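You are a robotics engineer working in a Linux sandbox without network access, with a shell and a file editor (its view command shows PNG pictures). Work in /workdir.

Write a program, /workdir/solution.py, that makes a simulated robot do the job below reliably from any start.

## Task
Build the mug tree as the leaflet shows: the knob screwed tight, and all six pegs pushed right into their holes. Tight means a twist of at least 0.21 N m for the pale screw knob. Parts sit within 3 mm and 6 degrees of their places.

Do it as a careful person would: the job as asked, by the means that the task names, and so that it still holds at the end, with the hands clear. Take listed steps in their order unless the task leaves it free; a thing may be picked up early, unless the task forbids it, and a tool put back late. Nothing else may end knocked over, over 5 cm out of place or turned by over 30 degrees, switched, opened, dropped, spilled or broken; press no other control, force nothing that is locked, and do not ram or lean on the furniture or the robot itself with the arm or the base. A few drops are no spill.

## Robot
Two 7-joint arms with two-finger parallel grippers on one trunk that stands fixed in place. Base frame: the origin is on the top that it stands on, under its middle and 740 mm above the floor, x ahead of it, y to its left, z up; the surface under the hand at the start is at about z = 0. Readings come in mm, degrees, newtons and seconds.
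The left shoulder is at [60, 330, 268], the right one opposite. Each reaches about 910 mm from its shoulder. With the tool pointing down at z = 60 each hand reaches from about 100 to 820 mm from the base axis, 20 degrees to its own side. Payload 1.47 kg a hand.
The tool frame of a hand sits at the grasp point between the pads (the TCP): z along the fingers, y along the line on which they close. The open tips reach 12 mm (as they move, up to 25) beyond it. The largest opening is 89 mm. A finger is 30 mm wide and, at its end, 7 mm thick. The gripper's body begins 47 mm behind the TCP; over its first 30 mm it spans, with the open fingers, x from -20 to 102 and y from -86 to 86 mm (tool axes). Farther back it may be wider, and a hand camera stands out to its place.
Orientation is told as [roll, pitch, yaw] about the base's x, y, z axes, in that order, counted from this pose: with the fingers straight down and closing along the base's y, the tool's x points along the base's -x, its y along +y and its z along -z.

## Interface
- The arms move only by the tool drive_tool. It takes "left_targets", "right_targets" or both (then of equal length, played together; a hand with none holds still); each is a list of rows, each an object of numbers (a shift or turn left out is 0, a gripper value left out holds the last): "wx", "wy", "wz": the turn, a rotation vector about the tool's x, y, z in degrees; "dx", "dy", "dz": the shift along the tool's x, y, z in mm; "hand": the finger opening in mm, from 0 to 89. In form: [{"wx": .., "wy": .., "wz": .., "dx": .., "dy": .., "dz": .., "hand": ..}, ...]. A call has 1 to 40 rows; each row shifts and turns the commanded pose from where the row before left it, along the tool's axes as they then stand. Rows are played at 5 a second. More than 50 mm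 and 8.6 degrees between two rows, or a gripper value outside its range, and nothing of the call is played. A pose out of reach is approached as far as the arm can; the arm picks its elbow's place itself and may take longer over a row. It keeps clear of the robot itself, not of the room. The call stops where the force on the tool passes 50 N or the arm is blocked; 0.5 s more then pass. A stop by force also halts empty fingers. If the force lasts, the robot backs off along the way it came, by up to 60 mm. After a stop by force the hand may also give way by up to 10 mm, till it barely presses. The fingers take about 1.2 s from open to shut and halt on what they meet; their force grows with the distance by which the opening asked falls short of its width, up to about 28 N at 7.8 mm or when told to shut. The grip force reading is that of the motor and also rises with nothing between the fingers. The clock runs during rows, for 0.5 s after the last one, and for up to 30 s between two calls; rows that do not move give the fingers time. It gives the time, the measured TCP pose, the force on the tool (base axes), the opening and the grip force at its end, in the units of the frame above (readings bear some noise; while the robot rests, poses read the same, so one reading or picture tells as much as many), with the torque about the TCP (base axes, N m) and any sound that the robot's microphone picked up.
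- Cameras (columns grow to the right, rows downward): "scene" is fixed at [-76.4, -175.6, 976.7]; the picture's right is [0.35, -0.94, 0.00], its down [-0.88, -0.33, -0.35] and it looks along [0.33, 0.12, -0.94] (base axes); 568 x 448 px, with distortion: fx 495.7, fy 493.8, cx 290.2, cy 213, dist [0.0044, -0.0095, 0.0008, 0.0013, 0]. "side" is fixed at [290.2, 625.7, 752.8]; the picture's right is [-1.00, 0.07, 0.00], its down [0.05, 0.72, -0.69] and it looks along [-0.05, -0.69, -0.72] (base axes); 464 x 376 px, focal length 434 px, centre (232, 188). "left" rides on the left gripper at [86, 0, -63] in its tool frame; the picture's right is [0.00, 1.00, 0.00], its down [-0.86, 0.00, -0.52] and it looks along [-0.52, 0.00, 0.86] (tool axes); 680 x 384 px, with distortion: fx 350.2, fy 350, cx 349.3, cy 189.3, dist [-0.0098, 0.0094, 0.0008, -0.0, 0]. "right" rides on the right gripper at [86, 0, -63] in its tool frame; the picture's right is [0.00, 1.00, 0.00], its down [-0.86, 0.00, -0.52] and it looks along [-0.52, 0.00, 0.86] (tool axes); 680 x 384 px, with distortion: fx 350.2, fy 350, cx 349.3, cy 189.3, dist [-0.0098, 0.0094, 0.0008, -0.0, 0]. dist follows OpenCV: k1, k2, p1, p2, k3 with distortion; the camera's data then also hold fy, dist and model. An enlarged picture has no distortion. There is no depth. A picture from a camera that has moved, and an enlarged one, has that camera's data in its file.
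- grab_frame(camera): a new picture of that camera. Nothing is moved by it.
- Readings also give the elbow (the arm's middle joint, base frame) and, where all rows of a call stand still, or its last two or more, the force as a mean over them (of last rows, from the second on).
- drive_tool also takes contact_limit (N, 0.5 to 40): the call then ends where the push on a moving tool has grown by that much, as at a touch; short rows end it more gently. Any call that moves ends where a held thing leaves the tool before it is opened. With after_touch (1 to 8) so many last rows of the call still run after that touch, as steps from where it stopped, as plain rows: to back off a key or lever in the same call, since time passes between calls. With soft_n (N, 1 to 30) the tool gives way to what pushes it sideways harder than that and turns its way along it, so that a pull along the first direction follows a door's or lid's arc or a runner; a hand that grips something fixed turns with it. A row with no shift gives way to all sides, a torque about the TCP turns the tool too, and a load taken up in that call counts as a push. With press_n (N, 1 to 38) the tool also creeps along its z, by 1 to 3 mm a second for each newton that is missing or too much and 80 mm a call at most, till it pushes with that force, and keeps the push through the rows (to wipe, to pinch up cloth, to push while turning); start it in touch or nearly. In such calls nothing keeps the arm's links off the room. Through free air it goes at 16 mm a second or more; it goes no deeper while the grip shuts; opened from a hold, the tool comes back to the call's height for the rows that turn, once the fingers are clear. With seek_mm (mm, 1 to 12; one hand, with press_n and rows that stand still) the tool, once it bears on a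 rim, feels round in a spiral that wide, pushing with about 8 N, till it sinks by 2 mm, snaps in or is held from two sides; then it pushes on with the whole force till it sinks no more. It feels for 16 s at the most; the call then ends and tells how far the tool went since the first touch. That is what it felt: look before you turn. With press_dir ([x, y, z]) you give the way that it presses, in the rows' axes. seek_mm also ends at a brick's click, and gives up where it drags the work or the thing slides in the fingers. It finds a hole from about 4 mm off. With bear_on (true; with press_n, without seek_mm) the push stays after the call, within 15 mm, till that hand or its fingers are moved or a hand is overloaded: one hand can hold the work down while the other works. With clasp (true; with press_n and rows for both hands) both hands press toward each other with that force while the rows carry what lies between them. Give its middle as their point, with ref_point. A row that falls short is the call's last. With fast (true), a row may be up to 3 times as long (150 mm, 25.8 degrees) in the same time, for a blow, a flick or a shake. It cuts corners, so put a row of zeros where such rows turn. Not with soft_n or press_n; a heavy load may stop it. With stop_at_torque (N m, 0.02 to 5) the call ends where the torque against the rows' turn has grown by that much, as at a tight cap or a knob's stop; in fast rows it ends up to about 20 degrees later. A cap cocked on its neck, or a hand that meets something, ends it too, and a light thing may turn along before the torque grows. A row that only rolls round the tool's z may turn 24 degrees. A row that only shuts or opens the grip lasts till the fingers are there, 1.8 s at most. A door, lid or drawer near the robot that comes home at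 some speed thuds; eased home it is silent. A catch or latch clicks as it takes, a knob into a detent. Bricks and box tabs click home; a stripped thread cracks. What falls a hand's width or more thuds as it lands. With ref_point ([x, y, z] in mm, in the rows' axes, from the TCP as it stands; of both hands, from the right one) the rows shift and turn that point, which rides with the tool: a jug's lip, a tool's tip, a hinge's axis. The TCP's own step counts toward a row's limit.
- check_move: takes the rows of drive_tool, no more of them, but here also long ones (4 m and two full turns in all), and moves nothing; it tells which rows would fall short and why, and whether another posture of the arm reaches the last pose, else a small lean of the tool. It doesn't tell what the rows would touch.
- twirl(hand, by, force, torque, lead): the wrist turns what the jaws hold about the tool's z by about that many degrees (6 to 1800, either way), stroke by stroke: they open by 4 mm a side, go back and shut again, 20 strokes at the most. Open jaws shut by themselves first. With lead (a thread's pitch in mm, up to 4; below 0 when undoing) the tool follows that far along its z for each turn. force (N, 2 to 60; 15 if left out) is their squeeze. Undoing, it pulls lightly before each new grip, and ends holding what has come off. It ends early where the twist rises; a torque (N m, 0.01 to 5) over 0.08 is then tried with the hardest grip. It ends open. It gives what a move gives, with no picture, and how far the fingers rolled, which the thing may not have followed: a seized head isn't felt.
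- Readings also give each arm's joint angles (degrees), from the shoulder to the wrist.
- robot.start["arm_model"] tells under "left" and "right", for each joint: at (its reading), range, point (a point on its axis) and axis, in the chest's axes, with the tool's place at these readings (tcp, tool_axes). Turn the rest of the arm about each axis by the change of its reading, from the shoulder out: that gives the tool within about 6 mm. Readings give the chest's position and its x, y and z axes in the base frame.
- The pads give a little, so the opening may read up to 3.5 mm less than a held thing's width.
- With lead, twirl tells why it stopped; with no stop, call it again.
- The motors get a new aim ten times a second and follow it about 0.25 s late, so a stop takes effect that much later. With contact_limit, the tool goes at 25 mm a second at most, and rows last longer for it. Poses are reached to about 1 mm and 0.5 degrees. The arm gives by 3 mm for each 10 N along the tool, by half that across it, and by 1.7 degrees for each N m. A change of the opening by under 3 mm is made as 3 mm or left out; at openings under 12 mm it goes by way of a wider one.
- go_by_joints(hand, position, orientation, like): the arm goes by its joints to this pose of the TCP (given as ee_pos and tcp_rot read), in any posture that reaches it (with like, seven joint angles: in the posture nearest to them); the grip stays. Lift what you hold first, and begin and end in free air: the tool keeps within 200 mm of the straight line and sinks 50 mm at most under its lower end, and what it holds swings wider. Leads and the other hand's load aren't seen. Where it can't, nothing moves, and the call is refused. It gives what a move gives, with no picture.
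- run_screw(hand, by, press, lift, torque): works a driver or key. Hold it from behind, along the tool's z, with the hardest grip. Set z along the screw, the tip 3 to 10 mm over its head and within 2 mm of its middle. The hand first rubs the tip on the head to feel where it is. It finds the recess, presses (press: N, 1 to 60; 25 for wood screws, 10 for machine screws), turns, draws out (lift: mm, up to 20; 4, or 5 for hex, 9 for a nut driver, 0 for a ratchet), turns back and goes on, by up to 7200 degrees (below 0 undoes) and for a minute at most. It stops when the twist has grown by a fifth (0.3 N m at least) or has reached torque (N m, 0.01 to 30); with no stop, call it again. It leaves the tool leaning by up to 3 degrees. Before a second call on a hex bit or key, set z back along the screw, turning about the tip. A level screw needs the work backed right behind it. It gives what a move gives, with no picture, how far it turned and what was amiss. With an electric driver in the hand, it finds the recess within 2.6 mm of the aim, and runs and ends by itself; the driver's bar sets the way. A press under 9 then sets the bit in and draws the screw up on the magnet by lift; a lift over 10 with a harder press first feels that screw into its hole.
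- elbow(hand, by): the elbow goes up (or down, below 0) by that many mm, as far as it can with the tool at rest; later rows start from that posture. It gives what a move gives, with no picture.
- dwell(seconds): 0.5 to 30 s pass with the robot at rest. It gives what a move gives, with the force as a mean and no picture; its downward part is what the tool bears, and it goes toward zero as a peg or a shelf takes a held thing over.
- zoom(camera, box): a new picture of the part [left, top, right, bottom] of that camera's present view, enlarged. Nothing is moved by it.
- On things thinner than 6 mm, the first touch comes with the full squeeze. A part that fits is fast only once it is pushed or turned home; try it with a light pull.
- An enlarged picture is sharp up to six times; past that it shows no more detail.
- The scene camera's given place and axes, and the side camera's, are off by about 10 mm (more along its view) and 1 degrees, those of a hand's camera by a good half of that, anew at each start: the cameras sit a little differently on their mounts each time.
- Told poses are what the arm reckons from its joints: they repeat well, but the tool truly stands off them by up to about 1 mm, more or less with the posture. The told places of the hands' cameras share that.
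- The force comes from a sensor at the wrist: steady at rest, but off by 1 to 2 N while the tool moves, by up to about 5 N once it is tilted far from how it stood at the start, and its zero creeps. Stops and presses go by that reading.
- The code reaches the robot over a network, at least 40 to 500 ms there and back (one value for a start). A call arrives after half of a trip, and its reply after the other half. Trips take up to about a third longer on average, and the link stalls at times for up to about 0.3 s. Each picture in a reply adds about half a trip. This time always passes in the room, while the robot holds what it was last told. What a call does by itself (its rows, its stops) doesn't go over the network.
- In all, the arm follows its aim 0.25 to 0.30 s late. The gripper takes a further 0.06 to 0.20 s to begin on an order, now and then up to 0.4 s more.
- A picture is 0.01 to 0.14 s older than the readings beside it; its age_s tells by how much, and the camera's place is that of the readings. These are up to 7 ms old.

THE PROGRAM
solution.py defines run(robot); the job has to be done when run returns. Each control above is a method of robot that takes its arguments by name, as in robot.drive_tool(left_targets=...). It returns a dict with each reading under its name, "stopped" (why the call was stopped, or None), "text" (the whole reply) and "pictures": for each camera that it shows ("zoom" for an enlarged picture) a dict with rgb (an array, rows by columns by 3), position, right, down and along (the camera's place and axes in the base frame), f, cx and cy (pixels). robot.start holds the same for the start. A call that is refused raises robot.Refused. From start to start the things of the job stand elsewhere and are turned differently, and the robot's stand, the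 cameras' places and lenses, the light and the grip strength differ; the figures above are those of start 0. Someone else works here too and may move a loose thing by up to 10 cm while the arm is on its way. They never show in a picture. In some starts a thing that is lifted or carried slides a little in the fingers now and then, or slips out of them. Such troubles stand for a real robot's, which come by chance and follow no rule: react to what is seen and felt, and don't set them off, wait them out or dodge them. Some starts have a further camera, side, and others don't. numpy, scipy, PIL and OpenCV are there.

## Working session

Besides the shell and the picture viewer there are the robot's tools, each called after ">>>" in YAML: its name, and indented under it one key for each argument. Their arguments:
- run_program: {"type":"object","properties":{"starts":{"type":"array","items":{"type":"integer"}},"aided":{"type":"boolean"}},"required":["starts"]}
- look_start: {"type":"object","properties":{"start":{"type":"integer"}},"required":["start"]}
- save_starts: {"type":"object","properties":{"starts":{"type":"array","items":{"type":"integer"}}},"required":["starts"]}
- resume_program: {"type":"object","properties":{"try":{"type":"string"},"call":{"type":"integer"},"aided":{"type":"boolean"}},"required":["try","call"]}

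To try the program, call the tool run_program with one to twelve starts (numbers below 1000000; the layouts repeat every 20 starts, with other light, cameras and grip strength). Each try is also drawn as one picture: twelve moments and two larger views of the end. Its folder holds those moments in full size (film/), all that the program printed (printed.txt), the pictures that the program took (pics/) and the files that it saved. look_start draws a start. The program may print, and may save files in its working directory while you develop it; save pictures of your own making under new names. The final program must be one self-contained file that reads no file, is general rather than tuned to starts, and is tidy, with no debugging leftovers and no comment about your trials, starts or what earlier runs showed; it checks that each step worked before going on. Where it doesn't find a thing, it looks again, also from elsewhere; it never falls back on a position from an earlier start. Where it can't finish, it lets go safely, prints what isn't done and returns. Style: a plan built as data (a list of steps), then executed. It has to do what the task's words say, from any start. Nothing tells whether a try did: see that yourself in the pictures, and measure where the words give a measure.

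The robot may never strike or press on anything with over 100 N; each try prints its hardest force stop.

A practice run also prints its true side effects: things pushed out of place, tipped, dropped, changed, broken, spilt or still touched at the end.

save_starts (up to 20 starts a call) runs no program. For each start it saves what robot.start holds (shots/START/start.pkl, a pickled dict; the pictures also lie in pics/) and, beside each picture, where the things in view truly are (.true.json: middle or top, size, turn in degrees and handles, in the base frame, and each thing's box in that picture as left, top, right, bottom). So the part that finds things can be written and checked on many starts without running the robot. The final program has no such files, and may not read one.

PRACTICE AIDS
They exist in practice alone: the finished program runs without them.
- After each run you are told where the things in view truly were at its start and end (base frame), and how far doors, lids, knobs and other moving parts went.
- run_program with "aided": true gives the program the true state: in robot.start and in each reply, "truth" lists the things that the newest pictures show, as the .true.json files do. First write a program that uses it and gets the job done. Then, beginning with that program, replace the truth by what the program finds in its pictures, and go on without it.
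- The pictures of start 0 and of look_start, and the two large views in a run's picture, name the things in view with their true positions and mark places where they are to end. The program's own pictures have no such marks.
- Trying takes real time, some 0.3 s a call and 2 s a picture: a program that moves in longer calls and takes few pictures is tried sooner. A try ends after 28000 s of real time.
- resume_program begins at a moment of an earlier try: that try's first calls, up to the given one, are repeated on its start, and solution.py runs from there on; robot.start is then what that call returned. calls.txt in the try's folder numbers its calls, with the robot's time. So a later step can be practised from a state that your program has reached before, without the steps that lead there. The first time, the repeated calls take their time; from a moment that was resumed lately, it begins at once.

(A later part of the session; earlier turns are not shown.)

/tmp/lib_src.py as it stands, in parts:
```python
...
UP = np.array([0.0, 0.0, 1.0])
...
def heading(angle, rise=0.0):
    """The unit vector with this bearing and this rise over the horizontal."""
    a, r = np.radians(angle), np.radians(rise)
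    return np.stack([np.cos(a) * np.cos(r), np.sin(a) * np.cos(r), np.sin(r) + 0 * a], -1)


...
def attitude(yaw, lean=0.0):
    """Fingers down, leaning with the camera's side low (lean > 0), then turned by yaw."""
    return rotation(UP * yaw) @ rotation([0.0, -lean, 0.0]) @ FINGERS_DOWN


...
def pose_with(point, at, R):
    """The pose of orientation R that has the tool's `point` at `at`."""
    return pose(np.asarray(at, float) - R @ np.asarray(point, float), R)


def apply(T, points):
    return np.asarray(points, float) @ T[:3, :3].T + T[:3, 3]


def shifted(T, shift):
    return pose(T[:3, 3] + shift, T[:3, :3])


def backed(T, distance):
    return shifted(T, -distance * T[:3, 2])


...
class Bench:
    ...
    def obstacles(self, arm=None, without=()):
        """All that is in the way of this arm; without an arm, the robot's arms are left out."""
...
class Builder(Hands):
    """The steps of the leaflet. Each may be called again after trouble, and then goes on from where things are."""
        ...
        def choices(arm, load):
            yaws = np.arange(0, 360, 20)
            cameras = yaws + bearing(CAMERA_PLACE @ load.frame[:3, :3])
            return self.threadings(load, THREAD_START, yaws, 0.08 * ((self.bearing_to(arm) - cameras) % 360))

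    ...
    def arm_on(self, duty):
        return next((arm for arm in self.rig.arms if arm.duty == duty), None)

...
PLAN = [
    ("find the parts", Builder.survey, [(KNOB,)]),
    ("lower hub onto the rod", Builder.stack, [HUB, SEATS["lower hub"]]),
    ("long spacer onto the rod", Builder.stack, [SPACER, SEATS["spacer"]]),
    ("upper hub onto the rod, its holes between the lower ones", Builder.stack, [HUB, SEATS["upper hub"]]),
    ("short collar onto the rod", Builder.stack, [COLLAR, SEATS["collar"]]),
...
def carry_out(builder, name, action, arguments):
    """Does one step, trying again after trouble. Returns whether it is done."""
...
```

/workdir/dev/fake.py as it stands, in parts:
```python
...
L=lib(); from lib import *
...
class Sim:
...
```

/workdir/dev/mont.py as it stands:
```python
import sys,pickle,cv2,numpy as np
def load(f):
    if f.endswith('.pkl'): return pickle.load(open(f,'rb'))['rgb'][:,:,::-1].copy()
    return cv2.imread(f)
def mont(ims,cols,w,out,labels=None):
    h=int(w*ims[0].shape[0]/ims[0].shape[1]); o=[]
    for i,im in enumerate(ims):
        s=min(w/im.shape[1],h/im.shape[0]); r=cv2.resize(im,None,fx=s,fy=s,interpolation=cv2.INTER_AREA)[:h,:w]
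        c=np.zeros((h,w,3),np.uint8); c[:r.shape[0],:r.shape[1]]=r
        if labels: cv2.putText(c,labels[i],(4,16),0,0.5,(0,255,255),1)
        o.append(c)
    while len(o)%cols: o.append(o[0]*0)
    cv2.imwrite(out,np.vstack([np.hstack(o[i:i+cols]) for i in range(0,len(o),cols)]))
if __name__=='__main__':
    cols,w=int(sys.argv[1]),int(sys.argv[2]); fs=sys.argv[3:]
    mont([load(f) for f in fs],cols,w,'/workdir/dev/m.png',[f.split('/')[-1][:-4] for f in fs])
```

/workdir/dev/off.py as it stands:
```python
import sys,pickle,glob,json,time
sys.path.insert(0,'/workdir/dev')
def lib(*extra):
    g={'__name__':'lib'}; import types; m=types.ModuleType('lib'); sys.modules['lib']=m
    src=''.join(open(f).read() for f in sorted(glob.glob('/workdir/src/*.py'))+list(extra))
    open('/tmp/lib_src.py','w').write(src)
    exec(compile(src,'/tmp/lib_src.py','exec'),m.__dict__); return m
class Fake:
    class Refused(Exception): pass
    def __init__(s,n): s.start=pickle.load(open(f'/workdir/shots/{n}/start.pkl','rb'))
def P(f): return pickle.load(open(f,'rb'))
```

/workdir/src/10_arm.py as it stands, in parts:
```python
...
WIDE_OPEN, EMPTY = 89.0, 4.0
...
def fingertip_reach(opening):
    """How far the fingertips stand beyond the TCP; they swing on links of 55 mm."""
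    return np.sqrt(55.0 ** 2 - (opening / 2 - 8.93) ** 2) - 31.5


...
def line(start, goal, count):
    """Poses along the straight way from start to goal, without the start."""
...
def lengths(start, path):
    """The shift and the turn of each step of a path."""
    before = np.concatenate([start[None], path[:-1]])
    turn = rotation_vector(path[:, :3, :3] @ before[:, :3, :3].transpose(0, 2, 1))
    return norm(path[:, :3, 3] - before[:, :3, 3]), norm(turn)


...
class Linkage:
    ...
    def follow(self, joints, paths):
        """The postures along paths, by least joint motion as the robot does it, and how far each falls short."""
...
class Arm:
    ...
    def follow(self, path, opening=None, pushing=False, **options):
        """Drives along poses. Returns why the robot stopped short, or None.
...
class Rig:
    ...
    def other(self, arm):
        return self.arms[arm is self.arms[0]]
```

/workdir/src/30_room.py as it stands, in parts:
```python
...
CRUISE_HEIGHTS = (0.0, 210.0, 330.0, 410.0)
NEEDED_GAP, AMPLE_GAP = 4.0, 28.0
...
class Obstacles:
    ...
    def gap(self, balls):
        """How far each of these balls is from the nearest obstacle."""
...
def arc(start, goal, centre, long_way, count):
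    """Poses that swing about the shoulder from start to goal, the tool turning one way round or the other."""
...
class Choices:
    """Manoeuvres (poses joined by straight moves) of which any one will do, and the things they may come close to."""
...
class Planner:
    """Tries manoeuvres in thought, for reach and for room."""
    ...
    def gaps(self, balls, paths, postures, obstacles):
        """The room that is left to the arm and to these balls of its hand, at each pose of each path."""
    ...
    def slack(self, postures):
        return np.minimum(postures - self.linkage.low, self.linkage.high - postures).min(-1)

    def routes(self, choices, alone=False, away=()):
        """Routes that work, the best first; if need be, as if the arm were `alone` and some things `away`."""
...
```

```bash
cd /workdir; cat dev/fake.py; cat dev/summ.txt | cut -c1-260 | head -70
```

```text
# crude offline stand-in: python3 dev/fake.py N [N...]   (env DROP=shape:count, MOVE=shape, V=1)
import sys,os; sys.path.insert(0,'/workdir/dev')
os.environ['OMP_NUM_THREADS']=os.environ['OPENBLAS_NUM_THREADS']='1'
from off import *
L=lib(); from lib import *
cv2.setNumThreads(1)
np.set_printoptions(suppress=True,linewidth=200,precision=1)
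COL={'pale':(205,178,118),'red':(135,70,48),'dark':(62,50,42),'steel':(200,205,210),'brown':(110,82,48)}
TABLE=(142,126,104)
TM=Turned('mallet','brown',[(33,0),(37,12),(35,70),(28,88),(13,100),(13,220),(17,230),(10,240)])
EXTRA={4:(645,-390),13:(180,-449),14:(109,-520)}
class Sim:
    class Refused(Exception): pass
    def __init__(s,n):
        s.rng=np.random.default_rng(n); n%=20
        s.start=P(f'/workdir/shots/{n}/start.pkl'); T={}
        for f in glob.glob(f'/workdir/shots/{n}/pics/*.true.json'):
            for t in json.load(open(f))['things']: T[tuple(t['centre'])]=t
        s.things=[]; s.leaflet=upright([495,590,0],2); s.block=None
        for t in T.values():
            c=np.array([*t['centre'][:2],0.]); nm=t['name']
            if 'leaflet' in nm: s.leaflet=upright(c,t['yaw']+90)@pose([-96.5,0,0])
            elif 'block' in nm: pass
            elif 'foot' in nm: s.foot=Thing(FOOT,upright(c)); s.rod=Thing(ROD,upright(c))
            elif 'mallet' in nm: s.things.append(Thing(TM,upright(c)))
            else:
                sh={'hub':HUB,'spacer':SPACER,'collar':COLLAR,'knob':KNOB,'peg':PEG}[nm.split()[-1]]
                s.things.append(Thing(sh,shifted(lying(sh,t['yaw']+180),c) if t['tilt'] else upright(c+UP*8*(sh is PEG),t['yaw'])))
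        if n in EXTRA: s.things.append(Thing(TM,upright([*EXTRA[n],0])))
        s.sockets=[t.place.copy() for t in s.things if t.shape is PEG]
        s.wall=Bench(Rig(s)).wall; s.tree=[s.foot,s.rod]; s.clock=0; s.calls=0; s.pics=0; s.low=(99,''); s.screwed=0; s.j3=0
        s.arm={}
        for side in ('left','right'):
            lk=Linkage(s.start,side); j=np.array(s.start[side+'_joint angles']); T=lk.forward(j[None])[0][0]
            s.arm[side]=dict(lk=lk,j=j,T=T,o=88.8,held=None,fixed=None,F=np.zeros(3),tq=0.)
        s.start.update(s.reply()|{'pictures':s.start['pictures']})
        s.drop=os.environ.get('DROP'); s.mv=os.environ.get('MOVE'); s.carry=0
    def reply(s,stopped=None,text=''):
        r=dict(stopped=stopped,text=text,clock=s.clock,pictures={}); s.calls+=1
        for k,a in s.arm.items():
            r|={k+'_ee_pos':a['T'][:3,3].round(1),k+'_tcp_rot':Rotation.from_matrix(a['T'][:3,:3]@FINGERS_DOWN).as_euler('xyz',degrees=True).round(1),k+'_contact_force':a['F'],k+'_ft_torque':[0,0,a['tq']],k+'_opening':a['o'],k+'_joint angles':a['j'],k+'_gripper_force':0}
        return r
    def dwell(s,seconds): s.clock+=seconds; return s.reply()
    def poses(s,a,rows):
        T=a['T']; out=[]
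        for r in rows: T=T@pose([r.get(k,0) for k in('dx','dy','dz')],rotation([r.get(k,0) for k in('wx','wy','wz')])); out.append(T)
        return np.array(out)
    def check_move(s,**k):
        (key,rows),=k.items(); a=s.arm[key.split('_')[0]]; _,short=a['lk'].follow(a['j'],s.poses(a,rows)[None])
        return dict(text='would fall short' if short.max()>8 else 'ok')
    def blocked(s,a,T):
        if a['held']:
            t=a['held'][0]; F=T@a['held'][1]; p=F[:3,3]
            if t.shape is PEG:
                return any(norm(p-m)<30 and (m-p)@ax>23.3 for m,ax in s.holes())
            if norm((p-s.foot.place)[:2])<20 and p[2]>90:
                if norm((p-s.foot.place)[:2])>2.5: return p[2]<281
                return p[2]<(279.5 if t.shape is KNOB else max([98]+[u.place[2]+u.shape.height for u in s.tree[2:]]))
            return p[2]<0
        tip=apply(T,[0,0,fingertip_reach(a['o'])]); c=apply(T,[15,0,fingertip_reach(a['o'])])
        if a['o']>85 and norm((c-s.foot.place)[:2])<60 and c[2]<20: return True
        for u in s.tree:
            q=apply(inverse(u.frame),tip)
            if u.shape is PEG and a['o']<5 and norm(q[:2])<6 and q[2]<95: return True
    def holes(s): return [(apply(h.frame,hole(g)[0]),h.frame[:3,:3]@hole(g)[1]) for h in s.tree if h.shape is HUB for g in HOLE_BEARINGS]
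    def fingers(s,a,o):
        if o>a['o']+1:
            if a['held']:
                t=a['held'][0]; p=t.place; a['held']=None
                if t.shape is PEG:
                    for m,ax in s.holes():
                        if norm(p-m)<30: s.err.append(norm(np.cross(p-m,ax))); t.frame=pose(m-23.3*ax,swing(UP,ax)); s.tree.append(t); s.things.remove(t)
                elif p[2]>90: s.tree.append(t); s.things.remove(t)
                else: t.frame=upright(p*[1,1,0],t.yaw)
            a['fixed']=None; a['o']=min(o,88.8); a['tq']=0
        elif o<a['o']-1 and not a['held'] and not a['fixed']:
            a['o']=o
            for t in s.things+s.tree:
                if t.shape in GRIPS and o<10:
                    g=GRIPS[t.shape]; q=apply(inverse(a['T'])@t.frame,UP*g.height)
                    if abs(q[0])<15 and abs(q[1])<12 and -10<q[2]<fingertip_reach(g.width):
                        a['o']=g.width
                        if t in s.tree: a['fixed']=t
                        else: a['held']=(t,pose([0,-q[1],0])@inverse(a['T'])@t.frame); s.carry=0
    err=[]
    def drive_tool(s,contact_limit=None,stop_at_torque=None,press_n=None,press_dir=None,bear_on=None,seek_mm=None,**k):
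        (key,rows),=k.items(); side=key.split('_')[0]; a=s.arm[side]; stop=None
        assert 1<=len(rows)<=40
        for r in rows:
            sh,tu=norm(np.array([r.get(k,0) for k in('dx','dy','dz')])),np.array([r.get(k,0) for k in('wx','wy','wz')])
            assert sh<=50 and (norm(tu)<=8.6 or (norm(tu[:2])<1e-3 and abs(tu[2])<=24)),r
        for r,T in zip(rows,s.poses(a,rows)):
            if 'hand' in r: s.clock+=abs(max(r['hand'],a['o']*bool(a['held'] or a['fixed']))-a['o'])/75; s.fingers(a,r['hand'])
            d=norm(T[:3,3]-a['T'][:3,3]); s.clock+=max(.2,d/25 if contact_limit else 0)
            if contact_limit:
                for q in line(a['T'],T,int(d*3)+1):
                    if s.blocked(a,q): T=q; stop='the force on the tool changed by as much as was asked'; break
            turn=-bearing((T@inverse(a['T']))[:3,0]); f=a['fixed']
            if f and f.shape is KNOB:
                if s.screwed<2500 or s.pressed(side):
                    s.screwed+=turn; f.frame=upright(s.foot.place+UP*max(270,279-s.screwed/360*1.25)); a['tq']=np.clip((s.screwed-2500)/60,0,.29)
                    if stop_at_torque and a['tq']>stop_at_torque: stop='the torque grew'
                else:
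                    for u in s.tree: u.frame=turned(rotation(-UP*turn),s.foot.place.copy())@u.frame
            elif f: f.frame=turned(rotation(-UP*turn),s.foot.place.copy())@f.frame
            j,short=a['lk'].follow(a['j'],T[None,None]); a['j']=j[0,0]; a['T']=T; s.j3=max(s.j3,abs(a['j'][2]))
            if short.max()>4: print('   SHORT',side,a['j'],short); a['T']=a['lk'].forward(a['j'][None])[0][0]
            if a['held']:
                t=a['held'][0]; t.frame=T@a['held'][1]; s.carry+=d
                if s.drop and t.shape.name==s.drop and s.carry>150:
                    s.drop=None; a['held']=None; a['o']=0; stop='left the tool'; t.frame=shifted(lying(t.shape,s.rng.uniform(0,360)),s.spot(t)); print('   DROPPED to',t.middle)
            s.room(side,a)
            if s.mv:
                for t in s.things:
                    if t.shape.name==s.mv and norm(t.middle-T[:3,3])<170:
                        s.mv=None; d=s.spot(t)-t.middle*[1,1,0]; print('   MOVED by',d)
                        for u in s.things:
                            if u is t or (t.shape is PEG and u.shape is PEG): u.frame=shifted(u.frame,d)
                        if t.shape is PEG: s.sockets=[p+d for p in s.sockets]
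                        break
            if stop: break
        a['F']=np.zeros(3)
        if a['held'] and a['held'][0].shape is KNOB: a['F'][2]=np.clip((279-a['held'][0].place[2])*2.5,-6,6)
        if a['held'] and a['held'][0].shape is PEG and any(norm(a['held'][0].place-m)<30 for m,_ in s.holes()): pass
        s.clock+=.8; return s.reply(stop)
    def spot(s,t):
        while True:
            p=t.middle*[1,1,0]+heading(s.rng.uniform(0,360))*s.rng.uniform(40,100)
            if s.obst([u for u in s.things if u is t or t.shape is u.shape is PEG and t.upright and t.place[2]<9],t.shape is not PEG or t.place[2]>9).gap(np.r_[p+UP*70,0][None]*[1,1,0,0]+[0,0,22,0])[0]>(45 if t.shape is not PEG else 60) and norm(p[:2]-[60,330])>110 and norm(p[:2]-[60,-330])>110: return p
    def pressed(s,side):
        o=s.arm['left' if side=='right' else 'right']; return o['o']>85 and norm(o['T'][:3,3]-s.foot.place)<80
    def obst(s,skip=(),block=True):
        o=Obstacles(TRUNK+[(*p[:2],30,0,28) for p in s.sockets if block],[],s.leaflet,s.wall)
        for t in s.things+s.tree:
            if t not in skip:
                if t.upright: o.cylinders+=t.cylinders()
                else: o.balls+=list(t.balls())
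        return o
    def balls(s,a):
        h=hand_balls(a['o']); return np.r_[np.c_[apply(a['T'],h[:,:3]),h[:,3]],a['lk'].balls(a['j'][None])[0]]
    def room(s,side,a):
        tip=apply(a['T'],[0,0,15]); skip=[t for t in s.things+s.tree if norm(t.middle-tip)<(62 if t.shape is not FOOT else 90)]+[b['held'][0] for b in s.arm.values() if b['held']]
        o=s.obst(skip); o.balls+=list(s.balls(s.arm['left' if side=='right' else 'right'])); g=o.gap(s.balls(a)[:-3])
        if g.min()<s.low[0]: s.low=(round(float(g.min()),1),f'{side} ball{g.argmin()} t={s.clock:.0f}')
    def render(s,side,box):
        a=s.arm[side]; lens=s.start['pictures'][side]; H,W=lens['rgb'].shape[:2]; z=W/(box[2]-box[0]) if box else 1; o=box[:2] if box else (0,0)
        pic=dict(rgb=np.zeros((H,W,3),np.uint8),f=lens['f']*z,cx=(lens['cx']-o[0])*z,cy=(lens['cy']-o[1])*z); v=View(pic,a['T']@pose(CAMERA_PLACE,CAMERA_AXES))
        im=np.empty((H,W,3),np.uint8); im[:]=TABLE; items=[]
        def poly(p,c,hull=True):
            if (v.depth(p)>3).all():
                q=np.clip(v.project(p),-9000,9000).astype(np.float32); cv2.fillConvexPoly(im2,np.round((cv2.convexHull(q)*2+.5)*8).astype(np.int32),c,shift=3)
        im2=cv2.resize(im,None,fx=2,fy=2)
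        for p in s.sockets: poly(np.array(list(itertools.product((-26,26),(-26,26),(0,28))))+p*[1,1,0],(135,115,88))
        poly(apply(s.leaflet,LEAFLET_FACE),(205,212,215))
        for t in s.things+s.tree:
            sh=t.shape; prof=sh.profile
            if sh is ROD: prof=np.array([(4,max([98]+[u.place[2]+u.shape.height for u in s.tree[2:] if u.shape is not PEG])),*prof[1:]])
            if sh is ROD and prof[0,1]>279: continue
            lo=20 if sh is PEG and (t.upright and t.place[2]<9) else 24 if sh is PEG and t in s.tree else -1
            if lo>0: prof=np.r_[[[5,lo]],prof[1:]]
            rings=apply(t.frame,Turned('','',prof).rings(48)); items.append((norm(t.middle-v.eye)-(60 if sh is ROD or (sh is PEG and t.place[2]>100 and (v.eye-s.foot.place)@(t.axis*[1,1,0])>0) else 0)+200*(sh is FOOT),t,rings))
        for _,t,rings in sorted(items,key=lambda i:-i[0]):
            for r0,r1 in zip(rings,rings[1:]): poly(np.r_[r0,r1],COL[t.shape.colour] if t not in s.tree or t.shape is PEG else tuple(int(c*(1-.12*(s.tree.index(t)%2))) for c in COL[t.shape.colour]))
            for g in HOLE_BEARINGS if t.shape is HUB else ():
                if unit(apply(inverse(t.frame),v.eye)-hole(g)[0])@heading(g)>.1: poly(apply(t.frame,hole_rim(g,heading(np.arange(0,360,15.)))),(90,70,40))
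            e=apply(inverse(t.frame),v.eye)
            if t.shape.bore and e[2]>t.shape.height: poly(apply(t.frame,heading(np.arange(0,360,15.))*4.6+UP*t.shape.height),(50,40,30))
        for b in finger_blocks(a['o'])[:4]: poly(apply(a['T'],b),(35,35,36))
        pic['rgb']=np.clip(cv2.resize(im2,(W,H),interpolation=cv2.INTER_AREA)+s.noise,0,255).astype(np.uint8); s.pics+=1
        if os.environ.get('V'): cv2.imwrite(f'/tmp/fk/{s.pics:03d}.png',pic['rgb'][...,::-1])
        return pic
    noise=np.random.default_rng(0).normal(0,1.5,(384,680,3)).astype(np.float32)
    def grab_frame(s,camera): return s.reply()|{'pictures':{camera:s.render(camera,None)}}
    def zoom(s,camera,box): return s.reply()|{'pictures':{'zoom':s.render(camera,box)}}
L.camera_mount=lambda views:(pose(CAMERA_PLACE,CAMERA_AXES),1.0)
if __name__=='__main__':
    os.makedirs('/tmp/fk',exist_ok=True); co=L.carry_out
    for n in map(int,sys.argv[1:]):
        s=Sim(n); s.noise=np.resize(Sim.noise,s.start['pictures']['left']['rgb'].shape); s.err=[]; t0=time.time(); marks=[]
        def spy(b,name,*a):
            r=co(b,name,*a); marks.append(round(s.clock)); s.b=b; return r
        L.carry_out=spy; print('== layout',n,{k.name:sum(t.shape is k for t in s.things) for k in KIT if sum(t.shape is k for t in s.things)!=KIT[k]} or '')
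        L.run(s); print('  ',marks,'calls',s.calls,'pics',s.pics,'gap',s.low,'j3',round(s.j3),'pegerr',np.array(s.err),'cpu %.0f'%(time.time()-t0),flush=True)
== 0 ['scene', 'right', 'left', 'side'] [383.5, 82.1, 333.4] [373.1, -273.6, 309.6] [0.0, -0.1, 0.1] [0.1, -0.1, 0.0] [0.1, -0.0, 268.0] [ -76.4 -175.6  976.7] (448, 568, 3) (384, 680, 3) 350.2
    dark mug peg [174.0, -270.0, 56.0] [17.0, 17.0, 95.0] 77.0 0 [8.0, 103.0] 
    dark mug peg [185.0, -223.0, 56.0] [17.0, 17.0, 95.0] 77.0 0 [8.0, 103.0] 
    dark mug peg [196.0, -177.0, 56.0] [17.0, 17.0, 95.0] 77.0 0 [8.0, 103.0] 
    dark mug peg [220.0, -281.0, 56.0] [17.0, 17.0, 95.0] 77.0 0 [8.0, 103.0] 
    dark mug peg [231.0, -235.0, 56.0] [17.0, 17.0, 95.0] 77.0 0 [8.0, 103.0] 
    dark mug peg [242.0, -188.0, 56.0] [17.0, 17.0, 95.0] 77.0 0 [8.0, 103.0] 
    long red spacer [286.0, 244.0, 26.0] [36.0, 36.0, 52.0] -155.0 0 [0.0, 52.0] 
    mug tree foot [268.0, -29.0, 141.0] [160.0, 160.0, 281.0] -87.0 0 [0.0, 281.0] 
    mug tree leaflet [531.0, 143.0, 133.0] [420.0, 193.0, 265.0] -91.0 0 [0.0, 265.0] 
    pale peg hub [50.0, 147.0, 25.0] [58.0, 58.0, 50.0] -61.0 0 [0.0, 50.0] 
    pale peg hub [356.0, 112.0, 25.0] [58.0, 58.0, 50.0] -93.0 0 [0.0, 50.0] 
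    pale screw knob [414.0, -169.0, 16.0] [31.0, 31.0, 48.0] -115.0 90 [0.0, 31.0] 
    peg block [208.0, -229.0, 14.0] [144.0, 92.0, 28.0] -103.0 0 [0.0, 28.0] 
    round mallet [545.0, -590.0, 120.0] [74.0, 74.0, 240.0] 90.0 0 [0.0, 240.0] 
    short red collar [116.0, -91.0, 10.0] [36.0, 36.0, 20.0] -6.0 0 [0.0, 20.0] 
== 1 ['scene', 'right', 'left', 'side'] [379.4, 96.7, 302.3] [384.9, -256.9, 305.8] [0.0, 0.0, 0.0] [0.0, -0.1, 0.1] [-0.0, -0.2, 268.1] [609.4  29.6 984.8] (448, 568, 3) (384, 680, 3) 350.2
    dark mug peg [347.0, -325.0, 56.0] [17.0, 17.0, 95.0] 53.0 0 [8.0, 103.0] 
    dark mug peg [376.0, -287.0, 56.0] [17.0, 17.0, 95.0] 53.0 0 [8.0, 103.0] 
    dark mug peg [385.0, -354.0, 56.0] [17.0, 17.0, 95.0] 53.0 0 [8.0, 103.0] 
    dark mug peg [405.0, -249.0, 56.0] [17.0, 17.0, 95.0] 53.0 0 [8.0, 103.0] 
    dark mug peg [414.0, -316.0, 56.0] [17.0, 17.0, 95.0] 53.0 0 [8.0, 103.0] 
    dark mug peg [443.0, -278.0, 56.0] [17.0, 17.0, 95.0] 53.0 0 [8.0, 103.0] 
    long red spacer [450.0, 296.0, 26.0] [36.0, 36.0, 52.0] -23.0 0 [0.0, 52.0] 
    mug tree foot [354.0, -30.0, 141.0] [160.0, 160.0, 281.0] 1.0 0 [0.0, 281.0] 
    mug tree leaflet [659.0, 162.0, 133.0] [420.0, 193.0, 265.0] -82.0 0 [0.0, 265.0] 
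    pale peg hub [143.0, 4.0, 25.0] [58.0, 58.0, 50.0] 130.0 0 [0.0, 50.0] 
    pale peg hub [390.0, 203.0, 25.0] [58.0, 58.0, 50.0] -22.0 0 [0.0, 50.0] 
    pale screw knob [402.0, -168.0, 24.0] [31.0, 31.0, 48.0] 110.0 0 [0.0, 48.0] 
    peg block [395.0, -301.0, 14.0] [144.0, 92.0, 28.0] -127.0 0 [0.0, 28.0] 
    short red collar [322.0, 92.0, 10.0] [36.0, 36.0, 20.0] -135.0 0 [0.0, 20.0] 
== 2 ['scene', 'right', 'left', 'side'] [382.3, 85.2, 353.0] [422.1, -188.9, 271.1] [0.0, 0.0, 0.0] [-0.1, 0.1, -0.1] [0.2, -0.0, 268.0] [  25.7 -192.5 1014.1] (448, 568, 3) (384, 680, 3) 350.2
    dark mug peg [324.0, -182.0, 56.0] [17.0, 17.0, 95.0] 101.0 0 [8.0, 103.0] 
    dark mug peg [333.0, -230.0, 56.0] [17.0, 17.0, 95.0] 101.0 0 [8.0, 103.0] 
    dark mug peg [343.0, -277.0, 56.0] [17.0, 17.0, 95.0] 101.0 0 [8.0, 103.0] 
    dark mug peg [371.0, -173.0, 56.0] [17.0, 17.0, 95.0] 101.0 0 [8.0, 103.0] 
    dark mug peg [380.0, -220.0, 56.0] [17.0, 17.0, 95.0] 101.0 0 [8.0, 103.0] 
    dark mug peg [390.0, -267.0, 56.0] [17.0, 17.0, 95.0] 101.0 0 [8.0, 103.0] 
    long red spacer [239.0, 224.0, 26.0] [36.0, 36.0, 52.0] 171.0 0 [0.0, 52.0] 
    mug tree foot [176.0, 29.0, 141.0] [160.0, 160.0, 281.0] -25.0 0 [0.0, 281.0] 
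    mug tree leaflet [540.0, 342.0, 133.0] [420.0, 193.0, 265.0] -74.0 0 [0.0, 265.0] 
    pale peg hub [227.0, 305.0, 25.0] [58.0, 58.0, 50.0] -142.0 0 [0.0, 50.0] 
    pale peg hub [317.0, 204.0, 25.0] [58.0, 58.0, 50.0] -143.0 0 [0.0, 50.0] 
    pale screw knob [454.0, -6.0, 24.0] [31.0, 31.0, 48.0] 111.0 0 [0.0, 48.0] 
    peg block [357.0, -225.0, 14.0] [144.0, 92.0, 28.0] -79.0 0 [0.0, 28.0] 
    round mallet [645.0, -490.0, 120.0] [74.0, 74.0, 240.0] 90.0 0 [0.0, 240.0] 
    short red collar [428.0, 68.0, 10.0] [36.0, 36.0, 20.0] -94.0 0 [0.0, 20.0] 
== 3 ['scene', 'right', 'left', 'side'] [379.1, 98.3, 291.8] [309.6, -643.5, 278.6] [0.0, 0.0, 0.0] [0.0, 0.0, 0.0] [-0.1, 0.0, 268.0] [ -36.3 -161.4 1173.9] (448, 568, 3) (384, 680, 3) 350.2
    dark mug peg [324.0, -198.0, 56.0] [17.0, 17.0, 95.0] 91.0 0 [8.0, 103.0] 
    dark mug peg [325.0, -294.0, 56.0] [17.0, 17.0, 95.0] 91.0 0 [8.0, 103.0] 
    dark mug peg [325.0, -246.0, 56.0] [17.0, 17.0, 95.0] 91.0 0 [8.0, 103.0] 
    dark mug peg [372.0, -198.0, 56.0] [17.0, 17.0, 95.0] 91.0 0 [8.0, 103.0] 
    dark mug peg [373.0, -294.0, 56.0] [17.0, 17.0, 95.0] 91.0 0 [8.0, 103.0] 
    dark mug peg [373.0, -246.0, 56.0] [17.0, 17.0, 95.0] 91.0 0 [8.0, 103.0] 
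    long red spacer [225.0, 214.0, 26.0] [36.0, 36.0, 52.0] -94.0 0 [0.0, 52.0] 
    mug tree foot [314.0, -1.0, 141.0] [160.0, 160.0, 281.0] -102.0 0 [0.0, 281.0] 
    mug tree leaflet [541.0, 279.0, 133.0] [420.0, 193.0, 265.0] -91.0 0 [0.0, 265.0] 
    pale peg hub [229.0, -208.0, 25.0] [58.0, 58.0, 50.0] 150.0 0 [0.0, 50.0] 
    pale peg hub [294.0, 298.0, 25.0] [58.0, 58.0, 50.0] -164.0 0 [0.0, 50.0] 
    pale screw knob [504.0, -40.0, 24.0] [31.0, 31.0, 48.0] 78.0 0 [0.0, 48.0] 
    peg block [349.0, -246.0, 14.0] [144.0, 92.0, 28.0] -89.0 0 [0.0, 28.0] 
    round mallet [595.0, -540.0, 120.0] [74.0, 74.0, 240.0] 90.0 0 [0.0, 240.0] 
    short red collar [172.0, 82.0, 10.0] [36.0, 36.0, 20.0] -119.0 0 [0.0, 20.0] 
== 4 ['scene', 'right', 'left', 'side'] [335.1, 201.9, 344.4] [380.3, -94.2, 360.8] [-0.1, 0.0, 0.1] [0.1, 0.0, -0.1] [0.0, -0.0, 268.0] [  31.   237.4 1089. ] (448, 568, 3) (384, 680, 3) 350.2
    dark mug peg [177.0, -39.0, 56.0] [17.0, 17.0, 95.0] 123.0 0 [8.0, 103.0] 
    dark mug peg [203.0, -79.0, 56.0] [17.0, 17.0, 95.0] 123.0 0 [8.0, 103.0] 
    dark mug peg [217.0, -13.0, 56.0] [17.0, 17.0, 95.0] 123.0 0 [8.0, 103.0] 
    dark mug peg [229.0, -120.0, 56.0] [17.0, 17.0, 95.0] 123.0 0 [8.0, 103.0] 
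    dark mug peg [243.0, -53.0, 56.0] [17.0, 17.0, 95.0] 123.0 0 [8.0, 103.0] 
    dark mug peg [269.0, -94.0, 56.0] [17.0, 17.0, 95.0] 123.0 0 [8.0, 103.0] 
```

```bash
cd /workdir; cat dev/off.py; cat dev/vt.py; ls dev runs; cat > /tmp/d1.py <<'E'
import sys; sys.path.insert(0,'/workdir/dev'); sys.argv=['x']
from fake import *
import pickle
s=Sim(1); s.noise=np.resize(Sim.noise,s.start['pictures']['left']['rgb'].shape)
b=L.Builder(s)
for st in L.PLAN[:6]: print(st[0],L.carry_out(b,*st),s.clock)
arm=b.arm_on('screwing'); print(arm.side, arm.aim[:3,3],arm.joints)
o=b.rig.other(arm)
foot=b.bench.foot; corner=[15,0,fingertip_reach(WIDE_OPEN)]
P_=L.Planner(o,b.bench,89)
near=b.bench.obstacles(o,[foot])
for side in range(0,360,15):
    press=pose_with(corner, foot.place + heading(side) * 40 + UP * 20, attitude(side + 180, 35))
    for T in (backed(shifted(press,UP*12),70),press):
        h=np.c_[apply(T,P_.bare[:,:3]),P_.bare[:,3]]; g=near.gap(h); print(side,T[:3,3],g.min().round(1),g.argmin(),end=' | ')
    print(len(P_.routes(Choices([[backed(shifted(press, UP * 12), 70), shifted(press, UP * 12), press]],[foot]))))
E
python3 /tmp/d1.py
```

```text
import sys,pickle,glob,json,time
sys.path.insert(0,'/workdir/dev')
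def lib(*extra):
    g={'__name__':'lib'}; import types; m=types.ModuleType('lib'); sys.modules['lib']=m
    src=''.join(open(f).read() for f in sorted(glob.glob('/workdir/src/*.py'))+list(extra))
    open('/tmp/lib_src.py','w').write(src)
    exec(compile(src,'/tmp/lib_src.py','exec'),m.__dict__); return m
class Fake:
    class Refused(Exception): pass
    def __init__(s,n): s.start=pickle.load(open(f'/workdir/shots/{n}/start.pkl','rb'))
def P(f): return pickle.load(open(f,'rb'))
# vision test helpers
import sys,os; sys.path.insert(0,'/workdir/dev')
from off import *
lib(); from lib import *
from mont import mont
np.set_printoptions(suppress=True,linewidth=200,precision=2)
def tool(s,c): return pose(s[c+'_ee_pos'],Rotation.from_euler('xyz',s[c+'_tcp_rot'],degrees=True).as_matrix()@FINGERS_DOWN)
_m={}
def cam(run,side):
    if (run,side) not in _m:
        ps=[P(f'/workdir/runs/{run}/sv{k}{side[0].upper()}.pkl') for k in range(3)]
        M,a=camera_mount(ps,[p['state'][side+'_opening'] for p in ps]); t=[]
        for p in ps:
            T=tool(p['state'],side); v=View(p,T@M,0,T,p['state'][side+'_opening'])
            x,y=np.meshgrid(np.arange(120,440,8),np.arange(-300,400,8)); px=v.project(np.stack([x,y,0*x],-1)).reshape(-1,2)
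            t.append(v.sample(v.tones,px)[v.sample(v.clear,px)>.9])
        _m[run,side]=M,np.median(np.concatenate(t),0)
    return _m[run,side]
def V(f,calib=None):
    p=P(f'/workdir/runs/{f}.pkl'); run=calib or f.split('/')[0]
    if run.endswith('_start1'): run='006_start1'
    side=p['cam']; M,t=cam(run,side); T=tool(p['state'],side); v=View(p,T@M,t,T,p['state'][side+'_opening']); v.truth=p['truth']; return v
def draw(v,things,hiding=(),scale=1,**k):
    im=(255*np.clip((v.light-6)/255,0,1)**.7).astype(np.uint8)[...,::-1].copy()
    if scale!=1: im=cv2.resize(im,None,fx=scale,fy=scale,interpolation=cv2.INTER_CUBIC)
    e=visible_edges(v,things,hiding,**k)
    for q in (v.project(e.points)+.5)*scale-.5: cv2.circle(im,tuple(np.round(q*8).astype(int)),9,(0,255,0),-1,cv2.LINE_AA,3)
    return im
SH={'hub':HUB,'spacer':SPACER,'collar':COLLAR,'knob':KNOB,'mug peg':PEG,'foot':FOOT}
def true(T,name): return [Thing(SH[name],pose([*t['centre'][:2],t['centre'][2]-SH[name].height/2 if name!='foot' else 0],rotation(UP*t['yaw']))) for t in T if name in t['name']]
dev:
a.png
b.png
ba0.py
base.py
build.sh
col.py
comp.py
fake.py
fcal.py
fcal2.py
fcal3.py
jcal.py
kin.py
layouts.png
m.png
mont.py
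mounts.pkl
off.py
prof.py
rect.py
scenes0.png
scenes1.png
summ.py
summ.txt
tcal.py
vt.py
x1.py
x2.py
x3.py
x4.py
x5.py
x6.py
x7.py
x_common.py

runs:
002_start0
003_start0
004_start0
005_start0
006_start1
007_start1
008_start1
009_start1
010_start20
010_start24
010_start26
010_start31
010_start33
010_start34
011_start1
012_start1
013_start1
013_start12
014_start1
014_start12
find the parts True 27.50666666666663
lower hub onto the rod True 62.6960373448014
long spacer onto the rod True 100.28903521847764
upper hub onto the rod, its holes between the lower ones True 139.4163620159169
short collar onto the rod True 166.23541001501292
knob onto its thread True 210.1116540786765
right [354.2 -29.8 313.4] [ 29.  -12.1  14.8 115.3   3.3  76.2 151.8]
0 [428.  -29.7 106.5] 44.2 6 | 0 [387.9 -29.7  37.2] 23.0 2 | 0
15 [425.5 -10.6 106.5] 44.2 15 | 15 [386.7 -21.   37.2] 23.0 2 | 0
30 [418.1   7.2 106.5] 44.2 15 | 30 [383.3 -12.8  37.2] 23.0 2 | 0
45 [406.4  22.5 106.5] 44.2 6 | 45 [378.   -5.9  37.2] 23.0 2 | 0
60 [391.1  34.3 106.5] 44.2 6 | 60 [371.   -0.5  37.2] 23.0 2 | 0
75 [373.3  41.6 106.5] 44.2 15 | 75 [362.9   2.9  37.2] 23.0 2 | 0
90 [354.1  44.2 106.5] 44.2 6 | 90 [354.1   4.   37.2] 23.0 2 | 0
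105 [335.   41.6 106.5] 44.2 6 | 105 [345.4   2.9  37.2] 23.0 2 | 0
120 [317.2  34.3 106.5] 44.2 15 | 120 [337.3  -0.5  37.2] 23.0 2 | 0
135 [301.9  22.5 106.5] 44.2 6 | 135 [330.3  -5.9  37.2] 23.0 2 | 0
150 [290.2   7.2 106.5] 44.2 15 | 150 [325.  -12.8  37.2] 23.0 2 | 0
165 [282.8 -10.6 106.5] 44.2 15 | 165 [321.6 -21.   37.2] 23.0 2 | 0
180 [280.3 -29.7 106.5] 44.2 6 | 180 [320.4 -29.7  37.2] 23.0 2 | 0
195 [282.8 -48.8 106.5] 44.2 6 | 195 [321.6 -38.4  37.2] 23.0 2 | 0
210 [290.2 -66.6 106.5] 44.2 6 | 210 [325.  -46.5  37.2] 23.0 2 | 0
225 [301.9 -81.9 106.5] 44.2 15 | 225 [330.3 -53.5  37.2] 23.0 2 | 0
240 [317.2 -93.7 106.5] 44.2 6 | 240 [337.3 -58.9  37.2] 23.0 2 | 0
255 [ 335.  -101.   106.5] 44.2 15 | 255 [345.4 -62.2  37.2] 23.0 2 | 0
270 [ 354.1 -103.5  106.5] 31.8 0 | 270 [354.1 -63.4  37.2] 23.0 2 | 0
285 [ 373.3 -101.   106.5] 12.9 0 | 285 [362.9 -62.2  37.2] 23.0 2 | 0
300 [391.1 -93.7 106.5] 41.8 0 | 300 [371.  -58.9  37.2] 23.0 2 | 0
315 [406.4 -81.9 106.5] 44.2 6 | 315 [378.  -53.5  37.2] 23.0 2 | 0
330 [418.1 -66.6 106.5] 44.2 6 | 330 [383.3 -46.5  37.2] 23.0 2 | 0
345 [425.5 -48.8 106.5] 44.2 6 | 345 [386.7 -38.4  37.2] 23.0 2 | 0
```

```bash
cd /workdir; cat > dev/why.py <<'E'
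# why(planner, choices): explains failing routes
import numpy as np
def why(L,P,choices,alone=False,away=()):
    from lib import line,shifted,UP,arc,lengths,CRUISE_HEIGHTS,NEEDED_GAP
    mover=None if alone else P.arm
    obstacles,near=(P.bench.obstacles(mover,[*away,*m]) for m in ((),choices.close_to))
    for c,poses in enumerate(choices.manoeuvres):
        work=np.concatenate([poses[0][None]]+[line(a,b,6) for a,b in zip(poses,poses[1:])]); out=[]
        for h in CRUISE_HEIGHTS:
            over=[shifted(T,UP*max(0,h-T[2,3])) for T in (P.start,poses[0])]
            for lw in (0,1):
                sw=arc(over[0],over[1],P.linkage.shoulder,lw,22)
                if lengths(over[0],sw)[1].sum()>325: continue
                way=np.concatenate([line(P.start,over[0],6),sw,line(over[1],poses[0],7)]); n=len(way)
                po,sh=P.linkage.follow(P.joints,np.concatenate([way,work])[None]); sl=P.slack(po)
                if sh.max()>2.5 or sl.min()<2:
                    k=int(np.argmax((sh[0]>2.5)|(sl[0]<2))); j=np.minimum(po[0,k]-P.linkage.low,P.linkage.high-po[0,k]).argmin(); out.append(f'J{j+1}@{k}'); continue
                jerk=np.abs(np.diff(po,axis=1)).max()
                g=P.gaps(P.loaded,way[None],po[:,:n],obstacles)[0]; w=P.gaps(P.bare,work[None],po[:,n:],near)[0]
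                out.append(f'[j{jerk:.0f} way{g.min():.0f}@{g.argmin()} end{g[-1]:.0f} work{w.min():.0f}]')
        print(c,poses[0][:3,3].round(),' '.join(out))
E
cat >> /tmp/d1.py <<'E'
from why import why
presses=[pose_with(corner, foot.place + heading(side) * 40 + UP * 20, attitude(side + 180, 35)) for side in range(0,360,15)]
print(o.aim[:3,3],o.joints,o.duty)
why(L,P_,Choices([[backed(shifted(press, UP * 12), 70), shifted(press, UP * 12), press] for press in presses],[foot]))
E
python3 /tmp/d1.py | tail -26
```

```text
345 [425.5 -48.8 106.5] 44.2 6 | 345 [386.7 -38.4  37.2] 23.0 2 | 0
[320. 430. 410.] [  6.  -37.7 -16.  118.   -9.8  98.5  36.7] parked
0 [428. -30. 107.] [j4 way-42@27 end-42 work-66] J7@15 [j4 way-43@34 end-43 work-67] J7@15 [j9 way-45@34 end-45 work-67] J7@15 J4@26 J7@15
1 [425. -11. 107.] [j3 way-19@27 end-19 work-48] [j3 way-19@34 end-19 work-49] [j6 way-24@26 end-19 work-49] [j15 way-39@27 end-21 work-51]
2 [418.   7. 107.] [j3 way-0@27 end-0 work-32] [j3 way-2@27 end-0 work-32] [j5 way-21@27 end-0 work-32] [j10 way-39@27 end-1 work-33]
3 [406.  23. 107.] [j3 way7@27 end7 work-18] [j3 way7@27 end7 work-18] [j2 way-2@27 end7 work-18] [j2 way-2@27 end7 work-18] [j4 way-21@27 end7 work-18] [j4 way-21@27 end7 work-18] [j8 way-39@27 end7 work-18] [j8 way-39@27 end7 work-18]
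4 [391.  34. 107.] [j4 way13@27 end13 work-7] [j3 way-2@27 end13 work-7] [j4 way-21@27 end13 work-6] [j7 way-39@27 end13 work-6]
5 [373.  42. 107.] [j6 way20@27 end20 work-2] [j4 way-2@27 end20 work-1] [j5 way-21@27 end20 work-1] [j7 way-39@27 end20 work-1]
6 [354.  44. 107.] [j10 way27@27 end27 work-0] J7@25 [j5 way-2@27 end27 work-0] J7@25 [j8 way-21@27 end26 work-0] J7@25 [j10 way-39@27 end26 work-0] J7@25
7 [335.  42. 107.] [j15 way33@27 end33 work-6] J7@26 [j7 way-2@27 end33 work-7] J7@27 [j13 way-22@26 end33 work-7] J7@27 [j16 way-39@27 end33 work-8] J7@26
8 [317.  34. 107.] [j28 way30@27 end30 work-30] J4@26 [j14 way-2@27 end33 work-32] [j13 way-13@24 end42 work23] [j25 way-24@26 end35 work-34] J4@34 J4@34 [j18 way-55@25 end42 work23]
9 [302.  23. 107.] J4@26 J4@27 J4@33 [j24 way-30@23 end20 work-37] J4@34 J4@34 J4@34 J4@33
10 [290.   7. 107.] J7@27 [j19 way-59@20 end34 work-8] J7@27 [j9 way-46@22 end34 work-8] J7@27 [j18 way-75@23 end34 work-7] J7@27 [j24 way-70@25 end34 work-7]
11 [283. -11. 107.] J7@25 [j12 way-86@20 end29 work-1] J7@25 [j8 way-68@21 end29 work-1] J7@25 [j10 way-75@23 end29 work-1] J7@25 [j13 way-73@24 end29 work-1]
12 [280. -30. 107.] J7@23 [j8 way-116@21 end21 work-2] J7@23 [j7 way-94@22 end21 work-2] J7@23 [j7 way-91@24 end21 work-2] J7@23 [j9 way-73@24 end21 work-2]
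13 [283. -49. 107.] J7@22 [j7 way-122@22 end14 work-10] J7@22 [j7 way-103@23 end14 work-10] J7@22 [j7 way-91@24 end14 work-10] J7@22 [j7 way-73@24 end14 work-10]
14 [290. -67. 107.] J7@21 [j6 way-122@22 end6 work-22] J7@21 [j6 way-109@23 end6 work-22] J7@21 [j6 way-108@23 end6 work-23] J7@21 [j8 way-99@24 end6 work-23]
15 [302. -82. 107.] [j6 way-127@23 end-3 work-37] J7@20 [j6 way-109@23 end-3 work-37] J7@20 [j6 way-93@24 end-4 work-38] J7@20 [j9 way-95@27 end-4 work-39] J7@19
16 [317. -94. 107.] [j5 way-124@23 end-22 work-53] J7@19 [j5 way-103@23 end-23 work-54] J7@19 [j6 way-115@26 end-24 work-55] J7@19 [j13 way-92@28 end-24 work-56] J7@19
17 [ 335. -101.  107.] [j5 way-122@23 end-48 work-68] J7@18 [j5 way-83@23 end-50 work-69] J7@18 [j8 way-99@27 end-51 work-70] J7@18 J4@26 J7@18
18 [ 354. -104.  107.] [j5 way-115@25 end-78 work-94] J7@17 [j5 way-100@24 end-80 work-96] J7@17 J4@27 J7@17 J4@23 J7@17
19 [ 373. -101.  107.] [j7 way-117@25 end-110 work-118] J7@17 [j8 way-111@34 end-111 work-119] J7@17 J4@25 J7@17 J4@22 J7@17
20 [391. -94. 107.] [j9 way-125@28 end-125 work-125] J7@16 [j13 way-125@34 end-125 work-125] J7@16 J4@25 J7@16 J4@22 J7@16
21 [406. -82. 107.] [j9 way-126@27 end-126 work-126] J7@16 [j15 way-126@34 end-126 work-126] J7@16 J4@25 J7@16 J4@22 J7@16
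22 [418. -67. 107.] [j8 way-107@27 end-107 work-114] J7@15 [j10 way-108@33 end-108 work-114] J7@15 J4@25 J7@15 J4@23 J7@15
23 [425. -49. 107.] [j6 way-74@28 end-74 work-88] J7@15 [j6 way-75@34 end-75 work-89] J7@15 J4@27 J7@15 J4@24 J7@15
```

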